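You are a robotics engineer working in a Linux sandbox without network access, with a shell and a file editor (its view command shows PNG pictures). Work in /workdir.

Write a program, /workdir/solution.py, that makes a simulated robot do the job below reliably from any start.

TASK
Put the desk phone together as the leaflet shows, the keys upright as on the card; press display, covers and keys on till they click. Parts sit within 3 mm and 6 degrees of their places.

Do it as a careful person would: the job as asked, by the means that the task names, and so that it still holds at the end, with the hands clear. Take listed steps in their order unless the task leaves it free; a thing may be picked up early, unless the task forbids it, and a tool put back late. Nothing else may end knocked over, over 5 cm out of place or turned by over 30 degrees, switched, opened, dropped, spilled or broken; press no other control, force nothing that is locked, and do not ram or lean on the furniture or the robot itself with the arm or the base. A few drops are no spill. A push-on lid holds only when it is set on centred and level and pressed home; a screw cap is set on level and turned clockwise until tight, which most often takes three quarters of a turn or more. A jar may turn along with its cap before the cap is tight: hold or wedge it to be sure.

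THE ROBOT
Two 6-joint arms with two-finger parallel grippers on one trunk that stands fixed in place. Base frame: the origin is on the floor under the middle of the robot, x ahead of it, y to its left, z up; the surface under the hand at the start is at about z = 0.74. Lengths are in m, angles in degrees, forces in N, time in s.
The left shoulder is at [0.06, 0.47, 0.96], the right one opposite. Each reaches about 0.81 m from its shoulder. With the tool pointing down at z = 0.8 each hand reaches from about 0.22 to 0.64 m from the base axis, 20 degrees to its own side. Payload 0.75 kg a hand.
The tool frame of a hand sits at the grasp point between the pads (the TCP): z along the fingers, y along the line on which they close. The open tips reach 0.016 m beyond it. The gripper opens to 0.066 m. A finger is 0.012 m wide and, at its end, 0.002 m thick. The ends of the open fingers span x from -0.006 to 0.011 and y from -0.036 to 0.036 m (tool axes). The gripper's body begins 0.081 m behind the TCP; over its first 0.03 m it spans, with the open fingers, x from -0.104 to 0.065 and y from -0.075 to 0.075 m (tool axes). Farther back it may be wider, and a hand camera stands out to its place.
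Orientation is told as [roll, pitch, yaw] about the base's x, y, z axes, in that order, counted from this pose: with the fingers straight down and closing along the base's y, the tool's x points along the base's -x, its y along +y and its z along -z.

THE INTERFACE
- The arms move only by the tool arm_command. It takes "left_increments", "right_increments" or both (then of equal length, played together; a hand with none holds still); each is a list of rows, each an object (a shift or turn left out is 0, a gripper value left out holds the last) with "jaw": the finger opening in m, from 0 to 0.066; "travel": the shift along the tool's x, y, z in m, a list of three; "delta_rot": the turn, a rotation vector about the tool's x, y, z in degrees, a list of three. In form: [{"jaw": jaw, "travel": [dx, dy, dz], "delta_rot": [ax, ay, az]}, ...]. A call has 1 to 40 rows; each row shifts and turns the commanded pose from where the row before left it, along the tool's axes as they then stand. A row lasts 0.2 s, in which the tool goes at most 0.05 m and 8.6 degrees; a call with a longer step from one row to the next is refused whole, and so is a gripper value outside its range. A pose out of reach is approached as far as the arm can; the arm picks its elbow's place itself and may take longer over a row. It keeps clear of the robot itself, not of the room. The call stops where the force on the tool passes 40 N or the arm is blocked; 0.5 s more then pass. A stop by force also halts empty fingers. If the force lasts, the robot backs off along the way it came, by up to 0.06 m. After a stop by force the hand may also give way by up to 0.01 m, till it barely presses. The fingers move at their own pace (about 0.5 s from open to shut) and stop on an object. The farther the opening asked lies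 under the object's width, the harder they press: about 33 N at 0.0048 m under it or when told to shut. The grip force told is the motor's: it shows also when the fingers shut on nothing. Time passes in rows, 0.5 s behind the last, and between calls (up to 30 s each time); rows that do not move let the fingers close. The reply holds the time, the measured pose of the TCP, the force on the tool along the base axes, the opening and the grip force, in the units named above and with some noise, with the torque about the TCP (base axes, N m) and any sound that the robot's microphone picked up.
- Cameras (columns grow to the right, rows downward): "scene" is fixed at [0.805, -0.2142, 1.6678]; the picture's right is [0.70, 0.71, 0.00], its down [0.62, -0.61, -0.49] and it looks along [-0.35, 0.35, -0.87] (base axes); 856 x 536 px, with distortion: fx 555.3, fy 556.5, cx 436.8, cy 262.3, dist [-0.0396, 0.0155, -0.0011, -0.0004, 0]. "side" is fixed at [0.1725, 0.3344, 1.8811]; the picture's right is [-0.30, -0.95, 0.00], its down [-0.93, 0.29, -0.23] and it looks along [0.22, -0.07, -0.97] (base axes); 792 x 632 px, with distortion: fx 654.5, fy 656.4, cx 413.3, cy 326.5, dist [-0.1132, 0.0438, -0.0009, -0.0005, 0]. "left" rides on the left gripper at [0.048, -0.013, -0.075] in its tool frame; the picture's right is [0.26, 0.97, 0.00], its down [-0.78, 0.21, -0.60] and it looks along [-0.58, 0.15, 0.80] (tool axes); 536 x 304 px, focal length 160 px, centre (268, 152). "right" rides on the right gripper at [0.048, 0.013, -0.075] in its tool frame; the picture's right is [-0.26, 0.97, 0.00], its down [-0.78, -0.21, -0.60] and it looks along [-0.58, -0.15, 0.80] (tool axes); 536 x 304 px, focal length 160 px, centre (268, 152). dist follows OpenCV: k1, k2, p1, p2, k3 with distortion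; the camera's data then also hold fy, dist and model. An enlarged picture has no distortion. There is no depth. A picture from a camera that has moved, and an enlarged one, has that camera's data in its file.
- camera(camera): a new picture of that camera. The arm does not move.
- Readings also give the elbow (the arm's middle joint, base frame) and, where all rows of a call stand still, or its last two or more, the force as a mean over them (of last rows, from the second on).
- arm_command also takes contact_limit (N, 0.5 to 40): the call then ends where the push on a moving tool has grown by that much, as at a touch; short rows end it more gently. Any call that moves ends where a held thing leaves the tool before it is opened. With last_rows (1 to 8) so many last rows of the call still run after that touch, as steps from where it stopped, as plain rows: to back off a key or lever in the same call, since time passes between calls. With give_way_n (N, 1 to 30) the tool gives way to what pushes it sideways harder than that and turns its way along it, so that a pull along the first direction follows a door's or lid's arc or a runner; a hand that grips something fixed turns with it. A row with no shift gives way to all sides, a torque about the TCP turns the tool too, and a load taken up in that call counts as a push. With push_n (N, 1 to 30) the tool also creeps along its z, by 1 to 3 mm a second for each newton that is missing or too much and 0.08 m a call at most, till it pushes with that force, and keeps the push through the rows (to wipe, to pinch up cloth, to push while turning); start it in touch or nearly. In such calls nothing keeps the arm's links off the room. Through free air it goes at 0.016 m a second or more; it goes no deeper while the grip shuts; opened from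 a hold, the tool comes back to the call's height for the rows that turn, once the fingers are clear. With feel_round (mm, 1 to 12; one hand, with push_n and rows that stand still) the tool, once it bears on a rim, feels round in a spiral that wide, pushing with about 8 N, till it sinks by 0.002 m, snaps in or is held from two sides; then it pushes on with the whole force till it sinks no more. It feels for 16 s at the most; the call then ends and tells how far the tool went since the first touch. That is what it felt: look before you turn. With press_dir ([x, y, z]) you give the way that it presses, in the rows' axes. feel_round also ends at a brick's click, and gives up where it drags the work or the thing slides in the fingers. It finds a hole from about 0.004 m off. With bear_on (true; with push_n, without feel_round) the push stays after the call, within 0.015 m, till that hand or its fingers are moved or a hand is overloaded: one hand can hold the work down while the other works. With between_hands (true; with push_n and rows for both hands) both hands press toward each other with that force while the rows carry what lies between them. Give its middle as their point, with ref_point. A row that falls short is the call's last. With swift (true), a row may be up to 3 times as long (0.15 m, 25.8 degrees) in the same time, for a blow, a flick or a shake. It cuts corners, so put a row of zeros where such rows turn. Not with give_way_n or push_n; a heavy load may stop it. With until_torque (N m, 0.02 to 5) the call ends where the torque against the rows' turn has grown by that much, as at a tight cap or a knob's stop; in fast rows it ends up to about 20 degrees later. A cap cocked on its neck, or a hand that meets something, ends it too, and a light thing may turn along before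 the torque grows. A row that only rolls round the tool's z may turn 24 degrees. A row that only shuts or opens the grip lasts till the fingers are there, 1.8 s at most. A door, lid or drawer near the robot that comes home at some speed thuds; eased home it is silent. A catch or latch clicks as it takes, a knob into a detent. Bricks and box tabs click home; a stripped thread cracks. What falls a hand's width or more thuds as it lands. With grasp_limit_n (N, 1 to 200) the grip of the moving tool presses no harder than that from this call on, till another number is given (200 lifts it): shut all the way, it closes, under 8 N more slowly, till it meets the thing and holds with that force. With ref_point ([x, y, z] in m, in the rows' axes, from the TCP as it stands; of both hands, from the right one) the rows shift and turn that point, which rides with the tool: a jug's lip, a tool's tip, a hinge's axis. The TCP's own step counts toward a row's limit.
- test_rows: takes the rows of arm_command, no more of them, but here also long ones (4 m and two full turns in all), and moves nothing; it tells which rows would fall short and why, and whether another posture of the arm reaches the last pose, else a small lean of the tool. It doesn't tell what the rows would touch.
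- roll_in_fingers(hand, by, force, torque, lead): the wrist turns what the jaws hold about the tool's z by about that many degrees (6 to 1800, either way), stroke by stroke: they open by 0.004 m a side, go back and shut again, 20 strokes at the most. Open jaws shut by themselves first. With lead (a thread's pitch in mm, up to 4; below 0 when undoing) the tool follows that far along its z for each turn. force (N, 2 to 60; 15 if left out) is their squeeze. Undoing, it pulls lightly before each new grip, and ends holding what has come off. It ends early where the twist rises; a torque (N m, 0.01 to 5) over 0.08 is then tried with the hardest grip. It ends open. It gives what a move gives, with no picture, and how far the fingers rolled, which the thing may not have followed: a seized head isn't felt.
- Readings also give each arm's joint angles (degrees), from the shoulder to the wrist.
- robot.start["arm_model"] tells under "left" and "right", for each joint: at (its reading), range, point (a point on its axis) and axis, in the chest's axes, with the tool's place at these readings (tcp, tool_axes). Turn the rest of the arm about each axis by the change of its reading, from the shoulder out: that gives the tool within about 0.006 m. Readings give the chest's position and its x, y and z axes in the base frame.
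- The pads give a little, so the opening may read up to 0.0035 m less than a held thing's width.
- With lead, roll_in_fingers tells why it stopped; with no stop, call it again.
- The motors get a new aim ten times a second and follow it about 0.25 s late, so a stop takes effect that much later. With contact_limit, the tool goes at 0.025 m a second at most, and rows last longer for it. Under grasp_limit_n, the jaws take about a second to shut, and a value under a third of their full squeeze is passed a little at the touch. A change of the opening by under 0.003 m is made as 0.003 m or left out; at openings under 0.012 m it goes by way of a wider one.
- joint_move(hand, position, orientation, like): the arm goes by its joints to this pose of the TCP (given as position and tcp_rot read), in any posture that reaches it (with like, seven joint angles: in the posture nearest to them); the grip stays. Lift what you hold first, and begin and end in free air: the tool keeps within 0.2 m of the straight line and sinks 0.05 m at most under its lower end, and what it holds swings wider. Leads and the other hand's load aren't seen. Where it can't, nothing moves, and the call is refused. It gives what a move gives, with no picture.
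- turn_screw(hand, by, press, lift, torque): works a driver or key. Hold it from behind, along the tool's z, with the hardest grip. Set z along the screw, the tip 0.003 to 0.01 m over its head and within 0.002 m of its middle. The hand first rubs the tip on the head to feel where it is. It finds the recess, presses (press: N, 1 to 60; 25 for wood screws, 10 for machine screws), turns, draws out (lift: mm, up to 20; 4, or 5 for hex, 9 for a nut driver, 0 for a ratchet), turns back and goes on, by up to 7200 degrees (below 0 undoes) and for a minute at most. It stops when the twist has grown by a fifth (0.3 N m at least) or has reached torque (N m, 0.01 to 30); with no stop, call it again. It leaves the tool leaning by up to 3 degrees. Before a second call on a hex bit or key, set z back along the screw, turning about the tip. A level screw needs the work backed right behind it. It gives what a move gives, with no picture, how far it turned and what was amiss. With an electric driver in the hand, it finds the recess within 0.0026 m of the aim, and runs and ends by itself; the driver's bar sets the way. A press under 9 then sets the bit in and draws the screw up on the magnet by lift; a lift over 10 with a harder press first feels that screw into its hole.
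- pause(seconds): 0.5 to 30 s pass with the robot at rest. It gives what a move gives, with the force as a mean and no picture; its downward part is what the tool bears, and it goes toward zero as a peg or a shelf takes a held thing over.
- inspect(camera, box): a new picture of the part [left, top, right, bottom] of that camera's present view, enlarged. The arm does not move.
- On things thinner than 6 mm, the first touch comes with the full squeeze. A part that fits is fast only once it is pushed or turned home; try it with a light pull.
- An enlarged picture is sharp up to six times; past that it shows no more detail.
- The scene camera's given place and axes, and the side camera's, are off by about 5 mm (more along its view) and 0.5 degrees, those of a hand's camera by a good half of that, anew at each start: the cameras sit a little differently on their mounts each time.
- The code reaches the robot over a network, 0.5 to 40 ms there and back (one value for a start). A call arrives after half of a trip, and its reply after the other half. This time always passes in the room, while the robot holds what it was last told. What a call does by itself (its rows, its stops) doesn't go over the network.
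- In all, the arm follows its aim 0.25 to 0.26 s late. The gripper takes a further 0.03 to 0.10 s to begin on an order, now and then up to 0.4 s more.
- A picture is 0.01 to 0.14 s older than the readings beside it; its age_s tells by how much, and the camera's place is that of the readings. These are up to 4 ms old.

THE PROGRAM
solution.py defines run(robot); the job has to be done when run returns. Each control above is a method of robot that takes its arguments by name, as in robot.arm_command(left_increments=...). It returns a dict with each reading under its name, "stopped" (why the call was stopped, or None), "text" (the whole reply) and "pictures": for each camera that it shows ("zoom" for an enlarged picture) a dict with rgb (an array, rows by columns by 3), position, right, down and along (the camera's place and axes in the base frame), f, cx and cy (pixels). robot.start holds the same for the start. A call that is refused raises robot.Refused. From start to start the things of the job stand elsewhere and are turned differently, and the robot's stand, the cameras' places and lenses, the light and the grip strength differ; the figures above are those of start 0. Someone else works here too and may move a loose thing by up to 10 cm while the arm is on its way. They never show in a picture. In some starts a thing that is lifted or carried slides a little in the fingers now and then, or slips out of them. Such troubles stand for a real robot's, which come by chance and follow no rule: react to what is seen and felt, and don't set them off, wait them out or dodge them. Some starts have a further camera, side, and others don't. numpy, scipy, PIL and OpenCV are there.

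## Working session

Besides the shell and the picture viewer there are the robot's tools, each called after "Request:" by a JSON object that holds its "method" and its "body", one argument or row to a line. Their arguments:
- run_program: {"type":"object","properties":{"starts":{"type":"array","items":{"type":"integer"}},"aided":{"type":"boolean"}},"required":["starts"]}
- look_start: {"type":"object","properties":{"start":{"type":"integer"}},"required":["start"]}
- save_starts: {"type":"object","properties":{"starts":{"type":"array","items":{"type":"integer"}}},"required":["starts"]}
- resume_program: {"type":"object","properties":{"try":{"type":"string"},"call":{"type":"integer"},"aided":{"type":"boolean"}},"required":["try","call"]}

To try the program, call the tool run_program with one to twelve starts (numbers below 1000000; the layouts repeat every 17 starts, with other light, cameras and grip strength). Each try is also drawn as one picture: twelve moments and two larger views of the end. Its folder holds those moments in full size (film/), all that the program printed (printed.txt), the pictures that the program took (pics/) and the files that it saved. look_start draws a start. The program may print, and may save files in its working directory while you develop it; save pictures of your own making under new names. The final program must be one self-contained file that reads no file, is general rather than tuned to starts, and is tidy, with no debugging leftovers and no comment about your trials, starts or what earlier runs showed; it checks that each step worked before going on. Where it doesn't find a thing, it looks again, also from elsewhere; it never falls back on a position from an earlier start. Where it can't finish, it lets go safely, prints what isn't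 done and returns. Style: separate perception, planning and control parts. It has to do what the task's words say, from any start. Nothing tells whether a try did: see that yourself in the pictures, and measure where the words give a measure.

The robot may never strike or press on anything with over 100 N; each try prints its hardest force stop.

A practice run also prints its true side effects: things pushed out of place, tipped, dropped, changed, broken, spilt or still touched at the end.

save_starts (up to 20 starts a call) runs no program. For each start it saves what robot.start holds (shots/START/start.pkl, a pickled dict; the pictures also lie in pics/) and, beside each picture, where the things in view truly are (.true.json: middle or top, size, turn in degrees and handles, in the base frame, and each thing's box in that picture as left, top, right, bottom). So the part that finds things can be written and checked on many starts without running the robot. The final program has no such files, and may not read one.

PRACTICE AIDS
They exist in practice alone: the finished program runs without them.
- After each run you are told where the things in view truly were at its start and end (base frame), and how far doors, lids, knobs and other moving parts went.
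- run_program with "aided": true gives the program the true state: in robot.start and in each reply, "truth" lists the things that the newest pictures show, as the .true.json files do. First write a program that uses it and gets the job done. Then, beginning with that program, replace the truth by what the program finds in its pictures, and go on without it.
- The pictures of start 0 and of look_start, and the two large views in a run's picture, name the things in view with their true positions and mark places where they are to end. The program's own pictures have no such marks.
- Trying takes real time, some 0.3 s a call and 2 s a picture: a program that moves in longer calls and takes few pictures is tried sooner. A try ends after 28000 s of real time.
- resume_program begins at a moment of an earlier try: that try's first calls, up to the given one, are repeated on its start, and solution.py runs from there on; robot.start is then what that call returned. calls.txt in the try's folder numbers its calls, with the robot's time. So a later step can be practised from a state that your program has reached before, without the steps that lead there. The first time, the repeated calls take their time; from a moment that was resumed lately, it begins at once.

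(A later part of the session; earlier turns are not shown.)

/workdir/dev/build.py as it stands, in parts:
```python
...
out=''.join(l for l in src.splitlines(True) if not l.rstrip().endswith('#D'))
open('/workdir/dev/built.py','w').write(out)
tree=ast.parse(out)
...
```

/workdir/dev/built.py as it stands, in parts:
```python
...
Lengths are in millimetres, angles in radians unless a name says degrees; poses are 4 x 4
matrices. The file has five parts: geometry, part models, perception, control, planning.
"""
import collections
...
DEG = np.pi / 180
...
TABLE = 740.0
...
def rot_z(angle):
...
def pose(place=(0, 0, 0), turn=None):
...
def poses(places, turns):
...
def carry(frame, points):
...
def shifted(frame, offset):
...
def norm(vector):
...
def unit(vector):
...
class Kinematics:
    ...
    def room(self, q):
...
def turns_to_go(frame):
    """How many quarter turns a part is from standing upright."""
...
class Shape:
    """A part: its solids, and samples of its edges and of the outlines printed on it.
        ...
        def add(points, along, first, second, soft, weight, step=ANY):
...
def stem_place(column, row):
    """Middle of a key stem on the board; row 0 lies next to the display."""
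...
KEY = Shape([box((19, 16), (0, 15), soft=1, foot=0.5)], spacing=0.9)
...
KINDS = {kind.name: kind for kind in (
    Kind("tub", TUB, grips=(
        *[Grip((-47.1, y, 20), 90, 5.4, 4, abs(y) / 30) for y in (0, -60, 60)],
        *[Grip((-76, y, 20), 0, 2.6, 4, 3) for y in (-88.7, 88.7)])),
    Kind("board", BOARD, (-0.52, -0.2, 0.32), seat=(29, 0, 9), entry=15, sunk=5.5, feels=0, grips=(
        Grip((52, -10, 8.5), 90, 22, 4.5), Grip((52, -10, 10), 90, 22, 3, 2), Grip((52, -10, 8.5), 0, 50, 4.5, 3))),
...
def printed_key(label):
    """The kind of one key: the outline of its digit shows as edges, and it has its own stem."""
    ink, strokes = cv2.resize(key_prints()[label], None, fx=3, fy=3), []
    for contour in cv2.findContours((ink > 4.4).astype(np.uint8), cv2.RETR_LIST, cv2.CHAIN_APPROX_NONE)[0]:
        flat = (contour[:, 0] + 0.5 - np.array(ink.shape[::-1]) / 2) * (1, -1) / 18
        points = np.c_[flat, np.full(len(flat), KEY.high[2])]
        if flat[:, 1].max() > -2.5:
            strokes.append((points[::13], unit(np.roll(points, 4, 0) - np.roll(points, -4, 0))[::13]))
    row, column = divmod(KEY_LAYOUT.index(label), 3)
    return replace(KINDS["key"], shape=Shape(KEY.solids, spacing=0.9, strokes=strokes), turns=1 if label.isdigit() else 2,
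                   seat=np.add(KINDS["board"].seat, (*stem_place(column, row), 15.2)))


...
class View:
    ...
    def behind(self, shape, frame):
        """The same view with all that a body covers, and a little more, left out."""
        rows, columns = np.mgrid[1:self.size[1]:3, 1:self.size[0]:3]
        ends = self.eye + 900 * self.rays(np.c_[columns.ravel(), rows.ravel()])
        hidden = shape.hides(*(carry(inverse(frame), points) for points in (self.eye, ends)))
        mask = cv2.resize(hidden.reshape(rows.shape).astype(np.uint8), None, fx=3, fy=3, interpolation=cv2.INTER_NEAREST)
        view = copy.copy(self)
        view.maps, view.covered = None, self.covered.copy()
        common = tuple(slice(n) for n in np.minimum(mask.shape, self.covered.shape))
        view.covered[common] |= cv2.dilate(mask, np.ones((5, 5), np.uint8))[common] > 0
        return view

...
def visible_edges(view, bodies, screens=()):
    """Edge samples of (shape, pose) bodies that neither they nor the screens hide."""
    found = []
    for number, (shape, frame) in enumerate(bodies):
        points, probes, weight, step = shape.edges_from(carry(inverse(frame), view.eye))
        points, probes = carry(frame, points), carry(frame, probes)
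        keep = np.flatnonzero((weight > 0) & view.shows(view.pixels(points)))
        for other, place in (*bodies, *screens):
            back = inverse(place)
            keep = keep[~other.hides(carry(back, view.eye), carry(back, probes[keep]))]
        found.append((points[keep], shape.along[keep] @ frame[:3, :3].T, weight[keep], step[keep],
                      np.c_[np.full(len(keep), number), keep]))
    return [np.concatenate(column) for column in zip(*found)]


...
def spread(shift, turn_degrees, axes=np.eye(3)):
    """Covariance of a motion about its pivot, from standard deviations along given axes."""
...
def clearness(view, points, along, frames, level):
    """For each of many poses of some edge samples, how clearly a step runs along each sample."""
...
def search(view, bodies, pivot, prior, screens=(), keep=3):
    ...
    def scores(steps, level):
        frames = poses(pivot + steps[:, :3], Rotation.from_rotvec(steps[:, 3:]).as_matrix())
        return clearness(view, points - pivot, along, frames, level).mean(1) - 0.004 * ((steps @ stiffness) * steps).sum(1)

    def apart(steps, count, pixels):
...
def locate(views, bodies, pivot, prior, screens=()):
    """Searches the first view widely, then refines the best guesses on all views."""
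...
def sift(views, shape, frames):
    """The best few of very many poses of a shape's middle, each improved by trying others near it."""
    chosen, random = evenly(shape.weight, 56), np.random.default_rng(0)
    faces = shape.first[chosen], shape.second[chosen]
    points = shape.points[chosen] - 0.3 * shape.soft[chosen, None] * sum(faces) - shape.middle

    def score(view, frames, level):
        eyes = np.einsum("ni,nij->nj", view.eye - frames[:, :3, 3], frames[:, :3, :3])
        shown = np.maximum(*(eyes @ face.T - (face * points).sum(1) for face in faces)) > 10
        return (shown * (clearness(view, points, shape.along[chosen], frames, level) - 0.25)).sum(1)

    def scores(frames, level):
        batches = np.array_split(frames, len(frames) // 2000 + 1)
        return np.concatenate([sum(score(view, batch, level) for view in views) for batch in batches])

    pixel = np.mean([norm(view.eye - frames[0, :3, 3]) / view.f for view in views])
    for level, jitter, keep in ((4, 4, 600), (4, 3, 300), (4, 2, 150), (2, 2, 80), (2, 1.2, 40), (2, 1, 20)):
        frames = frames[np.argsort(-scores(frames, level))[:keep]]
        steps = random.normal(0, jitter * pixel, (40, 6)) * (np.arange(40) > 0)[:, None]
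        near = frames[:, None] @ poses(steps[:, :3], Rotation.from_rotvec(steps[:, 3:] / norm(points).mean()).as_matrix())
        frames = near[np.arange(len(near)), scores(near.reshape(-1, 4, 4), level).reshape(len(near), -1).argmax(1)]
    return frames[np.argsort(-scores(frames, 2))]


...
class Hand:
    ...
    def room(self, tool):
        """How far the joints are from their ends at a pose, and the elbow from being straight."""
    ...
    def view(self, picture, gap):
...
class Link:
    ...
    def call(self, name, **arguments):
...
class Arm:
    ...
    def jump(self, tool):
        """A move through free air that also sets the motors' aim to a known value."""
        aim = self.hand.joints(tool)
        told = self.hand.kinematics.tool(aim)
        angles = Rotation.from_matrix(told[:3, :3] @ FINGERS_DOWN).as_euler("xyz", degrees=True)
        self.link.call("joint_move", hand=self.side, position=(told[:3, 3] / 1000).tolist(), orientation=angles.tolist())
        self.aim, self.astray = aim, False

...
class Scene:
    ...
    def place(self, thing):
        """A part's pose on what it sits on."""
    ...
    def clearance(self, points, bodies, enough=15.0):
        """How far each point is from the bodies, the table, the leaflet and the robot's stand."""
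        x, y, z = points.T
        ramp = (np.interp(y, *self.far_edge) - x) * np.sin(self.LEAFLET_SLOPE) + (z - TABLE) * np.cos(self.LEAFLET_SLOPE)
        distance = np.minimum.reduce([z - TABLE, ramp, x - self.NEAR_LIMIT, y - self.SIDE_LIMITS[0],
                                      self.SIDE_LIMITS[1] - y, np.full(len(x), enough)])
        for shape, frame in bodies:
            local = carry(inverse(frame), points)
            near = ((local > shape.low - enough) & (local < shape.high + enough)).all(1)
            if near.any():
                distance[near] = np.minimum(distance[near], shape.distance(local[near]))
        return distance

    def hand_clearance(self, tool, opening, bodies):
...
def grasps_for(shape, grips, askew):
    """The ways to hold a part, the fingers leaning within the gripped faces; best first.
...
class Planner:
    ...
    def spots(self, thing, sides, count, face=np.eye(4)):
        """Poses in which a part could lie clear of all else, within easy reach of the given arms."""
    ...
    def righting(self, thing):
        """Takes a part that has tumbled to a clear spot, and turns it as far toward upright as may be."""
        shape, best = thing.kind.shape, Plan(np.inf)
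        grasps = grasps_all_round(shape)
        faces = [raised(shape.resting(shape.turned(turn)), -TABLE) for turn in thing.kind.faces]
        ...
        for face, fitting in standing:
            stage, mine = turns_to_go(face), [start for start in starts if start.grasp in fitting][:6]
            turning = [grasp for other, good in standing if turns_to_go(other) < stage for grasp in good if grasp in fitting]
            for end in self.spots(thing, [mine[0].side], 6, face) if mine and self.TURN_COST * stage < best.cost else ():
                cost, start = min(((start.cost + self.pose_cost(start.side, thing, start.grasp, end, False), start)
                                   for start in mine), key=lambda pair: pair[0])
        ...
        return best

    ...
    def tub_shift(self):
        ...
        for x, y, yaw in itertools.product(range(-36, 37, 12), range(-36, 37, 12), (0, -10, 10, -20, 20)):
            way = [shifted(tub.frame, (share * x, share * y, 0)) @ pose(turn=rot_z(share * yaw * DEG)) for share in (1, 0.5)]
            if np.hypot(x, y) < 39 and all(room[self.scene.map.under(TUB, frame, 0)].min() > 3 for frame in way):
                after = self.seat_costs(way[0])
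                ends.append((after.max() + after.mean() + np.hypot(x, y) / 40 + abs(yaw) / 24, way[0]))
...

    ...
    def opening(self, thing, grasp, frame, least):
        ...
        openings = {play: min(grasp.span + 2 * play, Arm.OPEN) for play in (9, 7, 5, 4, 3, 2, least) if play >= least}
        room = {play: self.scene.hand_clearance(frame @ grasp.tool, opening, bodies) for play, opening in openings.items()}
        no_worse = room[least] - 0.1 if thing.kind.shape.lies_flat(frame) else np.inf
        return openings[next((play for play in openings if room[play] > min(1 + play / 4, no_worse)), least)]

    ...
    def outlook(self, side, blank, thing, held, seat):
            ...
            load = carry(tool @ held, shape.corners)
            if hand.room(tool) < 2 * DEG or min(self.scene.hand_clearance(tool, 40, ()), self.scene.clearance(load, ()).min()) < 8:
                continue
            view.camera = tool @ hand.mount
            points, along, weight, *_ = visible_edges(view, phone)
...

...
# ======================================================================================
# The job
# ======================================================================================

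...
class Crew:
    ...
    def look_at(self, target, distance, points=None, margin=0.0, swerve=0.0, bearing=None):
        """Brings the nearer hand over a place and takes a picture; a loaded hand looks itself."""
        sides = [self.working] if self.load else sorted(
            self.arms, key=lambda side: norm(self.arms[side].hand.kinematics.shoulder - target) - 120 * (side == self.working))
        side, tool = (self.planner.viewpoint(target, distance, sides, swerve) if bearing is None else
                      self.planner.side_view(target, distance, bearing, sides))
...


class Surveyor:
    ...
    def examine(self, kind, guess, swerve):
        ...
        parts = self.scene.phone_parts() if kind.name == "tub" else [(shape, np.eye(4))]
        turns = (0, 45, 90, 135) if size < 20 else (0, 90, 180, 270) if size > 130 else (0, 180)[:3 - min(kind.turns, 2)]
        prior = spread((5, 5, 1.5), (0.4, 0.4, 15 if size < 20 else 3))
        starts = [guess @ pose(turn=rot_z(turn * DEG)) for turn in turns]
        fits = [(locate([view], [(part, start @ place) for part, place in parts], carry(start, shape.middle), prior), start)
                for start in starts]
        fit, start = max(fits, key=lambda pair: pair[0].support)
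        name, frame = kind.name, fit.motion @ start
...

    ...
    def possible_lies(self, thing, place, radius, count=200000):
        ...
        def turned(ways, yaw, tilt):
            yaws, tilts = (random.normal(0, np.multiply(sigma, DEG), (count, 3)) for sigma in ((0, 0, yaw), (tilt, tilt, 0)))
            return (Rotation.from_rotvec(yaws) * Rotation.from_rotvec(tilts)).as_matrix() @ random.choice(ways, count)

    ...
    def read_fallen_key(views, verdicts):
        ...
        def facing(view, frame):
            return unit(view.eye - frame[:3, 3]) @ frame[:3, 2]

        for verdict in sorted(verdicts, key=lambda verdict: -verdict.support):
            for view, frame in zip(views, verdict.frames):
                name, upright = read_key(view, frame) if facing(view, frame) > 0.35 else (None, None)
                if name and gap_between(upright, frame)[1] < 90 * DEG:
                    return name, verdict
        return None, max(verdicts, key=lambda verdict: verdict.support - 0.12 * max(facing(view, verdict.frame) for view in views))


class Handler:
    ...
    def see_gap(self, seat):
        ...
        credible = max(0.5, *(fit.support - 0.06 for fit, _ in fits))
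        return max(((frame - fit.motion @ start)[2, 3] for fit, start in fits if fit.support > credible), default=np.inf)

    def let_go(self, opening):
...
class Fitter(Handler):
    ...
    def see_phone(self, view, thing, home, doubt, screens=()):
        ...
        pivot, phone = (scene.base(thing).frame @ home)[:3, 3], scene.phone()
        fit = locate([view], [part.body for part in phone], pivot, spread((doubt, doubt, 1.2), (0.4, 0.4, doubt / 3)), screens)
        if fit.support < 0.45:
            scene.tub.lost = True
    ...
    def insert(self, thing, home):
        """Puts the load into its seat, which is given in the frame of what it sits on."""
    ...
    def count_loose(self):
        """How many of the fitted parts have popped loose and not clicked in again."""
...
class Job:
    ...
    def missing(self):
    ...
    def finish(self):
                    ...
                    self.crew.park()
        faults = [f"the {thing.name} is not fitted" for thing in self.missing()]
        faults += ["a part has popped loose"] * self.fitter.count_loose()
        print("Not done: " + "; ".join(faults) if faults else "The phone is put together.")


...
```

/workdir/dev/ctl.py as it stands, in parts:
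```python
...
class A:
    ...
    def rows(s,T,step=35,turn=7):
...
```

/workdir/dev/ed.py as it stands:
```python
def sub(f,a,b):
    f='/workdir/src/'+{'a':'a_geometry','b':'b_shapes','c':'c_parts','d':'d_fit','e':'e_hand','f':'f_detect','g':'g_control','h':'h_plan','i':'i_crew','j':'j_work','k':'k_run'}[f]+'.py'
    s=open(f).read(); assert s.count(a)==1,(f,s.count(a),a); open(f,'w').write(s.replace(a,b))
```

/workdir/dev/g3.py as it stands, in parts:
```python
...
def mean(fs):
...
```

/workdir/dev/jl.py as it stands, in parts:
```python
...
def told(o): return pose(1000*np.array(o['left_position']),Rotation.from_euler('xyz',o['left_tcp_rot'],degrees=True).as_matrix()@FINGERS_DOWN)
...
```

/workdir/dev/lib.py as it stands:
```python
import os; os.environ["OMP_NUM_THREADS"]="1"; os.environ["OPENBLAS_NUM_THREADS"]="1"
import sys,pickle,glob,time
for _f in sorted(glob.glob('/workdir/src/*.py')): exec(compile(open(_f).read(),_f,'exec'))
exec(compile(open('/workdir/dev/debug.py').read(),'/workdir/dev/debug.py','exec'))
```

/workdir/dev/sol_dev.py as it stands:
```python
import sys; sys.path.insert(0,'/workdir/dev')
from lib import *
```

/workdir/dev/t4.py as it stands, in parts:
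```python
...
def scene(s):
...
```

```bash
cd /workdir; cat > /tmp/tidy.py <<'EOF'
import sys; sys.path.insert(0,'/workdir/dev')
from ed import sub
sub('a','''matrices. The file has five parts: geometry, part models, perception, control, planning.
''','''matrices. The file has six parts: geometry, part models, perception, control, planning,
and the job, which ties them together.
''')
sub('c','''    return replace(KINDS["key"], shape=Shape(KEY.solids, spacing=0.9, strokes=strokes), turns=1 if label.isdigit() else 2,
                   seat=np.add(KINDS["board"].seat, (*stem_place(column, row), 15.2)))''',
'''    seat = np.add(KINDS["board"].seat, (*stem_place(column, row), 15.2))
    shape = Shape(KEY.solids, spacing=0.9, strokes=strokes)
    return replace(KINDS["key"], shape=shape, turns=1 if label.isdigit() else 2, seat=seat)''')
sub('d','''        mask = cv2.resize(hidden.reshape(rows.shape).astype(np.uint8), None, fx=3, fy=3, interpolation=cv2.INTER_NEAREST)
''','''        mask = hidden.reshape(rows.shape).astype(np.uint8).repeat(3, 0).repeat(3, 1)
''')
sub('d','''        return clearness(view, points - pivot, along, frames, level).mean(1) - 0.004 * ((steps @ stiffness) * steps).sum(1)
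''','''        unlikely = ((steps @ stiffness) * steps).sum(1)
        return clearness(view, points - pivot, along, frames, level).mean(1) - 0.004 * unlikely
''')
sub('d','''        near = frames[:, None] @ poses(steps[:, :3], Rotation.from_rotvec(steps[:, 3:] / norm(points).mean()).as_matrix())
''','''        turns = Rotation.from_rotvec(steps[:, 3:] / norm(points).mean()).as_matrix()
        near = frames[:, None] @ poses(steps[:, :3], turns)
''')
sub('g','''        self.link.call("joint_move", hand=self.side, position=(told[:3, 3] / 1000).tolist(), orientation=angles.tolist())
''','''        place = told[:3, 3] / 1000
        self.link.call("joint_move", hand=self.side, position=place.tolist(), orientation=angles.tolist())
''')
sub('h','''        ramp = (np.interp(y, *self.far_edge) - x) * np.sin(self.LEAFLET_SLOPE) + (z - TABLE) * np.cos(self.LEAFLET_SLOPE)
''','''        before_leaflet = np.interp(y, *self.far_edge) - x
        ramp = before_leaflet * np.sin(self.LEAFLET_SLOPE) + (z - TABLE) * np.cos(self.LEAFLET_SLOPE)
''')
sub('h','''        found = []
        for side, grasp in itertools.product(self.hands, grasps or grasps_for(thing.kind.shape, thing.kind.grips, False)):
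''','''        found, grasps = [], grasps or grasps_for(thing.kind.shape, thing.kind.grips, False)
        for side, grasp in itertools.product(self.hands, grasps):
''')
sub('h','''            turning = [grasp for other, good in standing if turns_to_go(other) < stage for grasp in good if grasp in fitting]
            for end in self.spots(thing, [mine[0].side], 6, face) if mine and self.TURN_COST * stage < best.cost else ():
''','''            if not mine or self.TURN_COST * stage >= best.cost:
                continue
            turning = [grasp for other, good in standing if turns_to_go(other) < stage
                       for grasp in good if grasp in fitting]
            for end in self.spots(thing, [mine[0].side], 6, face):
''')
sub('h','''            way = [shifted(tub.frame, (share * x, share * y, 0)) @ pose(turn=rot_z(share * yaw * DEG)) for share in (1, 0.5)]
''','''            way = [shifted(tub.frame, (share * x, share * y, 0)) @ pose(turn=rot_z(share * yaw * DEG))
                   for share in (1, 0.5)]
''')
sub('h','''        room = {play: self.scene.hand_clearance(frame @ grasp.tool, opening, bodies) for play, opening in openings.items()}
''','''        room = {play: self.scene.hand_clearance(frame @ grasp.tool, wide, bodies) for play, wide in openings.items()}
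''')
sub('h','''            if hand.room(tool) < 2 * DEG or min(self.scene.hand_clearance(tool, 40, ()), self.scene.clearance(load, ()).min()) < 8:
                continue
''','''            clear = min(self.scene.hand_clearance(tool, 40, ()), self.scene.clearance(load, ()).min())
            if hand.room(tool) < 2 * DEG or clear < 8:
                continue
''')
sub('i','''        sides = [self.working] if self.load else sorted(
            self.arms, key=lambda side: norm(self.arms[side].hand.kinematics.shoulder - target) - 120 * (side == self.working))
''','''        def remoteness(side):
            return norm(self.arms[side].hand.kinematics.shoulder - target) - 120 * (side == self.working)

        sides = [self.working] if self.load else sorted(self.arms, key=remoteness)
''')
sub('i','''        turns = (0, 45, 90, 135) if size < 20 else (0, 90, 180, 270) if size > 130 else (0, 180)[:3 - min(kind.turns, 2)]
        prior = spread((5, 5, 1.5), (0.4, 0.4, 15 if size < 20 else 3))
        starts = [guess @ pose(turn=rot_z(turn * DEG)) for turn in turns]
        fits = [(locate([view], [(part, start @ place) for part, place in parts], carry(start, shape.middle), prior), start)
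                for start in starts]
''','''        oblong = (0, 180) if kind.turns == 1 else (0,)
        turns = (0, 45, 90, 135) if size < 20 else (0, 90, 180, 270) if size > 130 else oblong
        prior, fits = spread((5, 5, 1.5), (0.4, 0.4, 15 if size < 20 else 3)), []
        for start in (guess @ pose(turn=rot_z(turn * DEG)) for turn in turns):
            bodies = [(part, start @ place) for part, place in parts]
            fits.append((locate([view], bodies, carry(start, shape.middle), prior), start))
''')
sub('i','''            yaws, tilts = (random.normal(0, np.multiply(sigma, DEG), (count, 3)) for sigma in ((0, 0, yaw), (tilt, tilt, 0)))
''','''            yaws, tilts = (random.normal(0, sigma, (count, 3)) * DEG for sigma in ((0, 0, yaw), (tilt, tilt, 0)))
''')
sub('i','''        return None, max(verdicts, key=lambda verdict: verdict.support - 0.12 * max(facing(view, verdict.frame) for view in views))
''','''        return None, max(verdicts, key=print_unseen)
''')
sub('i','''            return unit(view.eye - frame[:3, 3]) @ frame[:3, 2]

''','''            return unit(view.eye - frame[:3, 3]) @ frame[:3, 2]

        def print_unseen(verdict):
            return verdict.support - 0.12 * max(facing(view, verdict.frame) for view in views)

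''')
sub('j','''        return max(((frame - fit.motion @ start)[2, 3] for fit, start in fits if fit.support > credible), default=np.inf)
''','''        gaps = [(frame - fit.motion @ start)[2, 3] for fit, start in fits if fit.support > credible]
        return max(gaps, default=np.inf)
''')
sub('j','''        fit = locate([view], [part.body for part in phone], pivot, spread((doubt, doubt, 1.2), (0.4, 0.4, doubt / 3)), screens)
''','''        prior = spread((doubt, doubt, 1.2), (0.4, 0.4, doubt / 3))
        fit = locate([view], [part.body for part in phone], pivot, prior, screens)
''')
sub('k','''        faults = [f"the {thing.name} is not fitted" for thing in self.missing()]
        faults += ["a part has popped loose"] * self.fitter.count_loose()
        print("Not done: " + "; ".join(faults) if faults else "The phone is put together.")
''','''        missing, loose = self.missing(), self.fitter.count_loose()
        if missing:
            print("Not fitted:", ", ".join(thing.name for thing in missing))
        if loose:
            print("Parts that have popped loose and are not pressed home again:", loose)
        if not missing and not loose:
            print("The phone is put together.")
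''')
sub('i','''# The job
''','''# The job: surveying, handling and fitting, in the leaflet's order
''')
EOF
python3 /tmp/tidy.py; python3 dev/build.py; cp dev/sol_dev.py solution.py; python3 - <<'EOF'
import numpy as np, cv2
a=(np.random.rand(101,179)>0.5).astype(np.uint8)
print((cv2.resize(a,None,fx=3,fy=3,interpolation=cv2.INTER_NEAREST)==a.repeat(3,0).repeat(3,1)).all())
EOF
```

```text
undefined set()
unused defs []
unused in edges_from {'eye'}
unused in hides {'eye'}
lines 2586 longest 120
True
```

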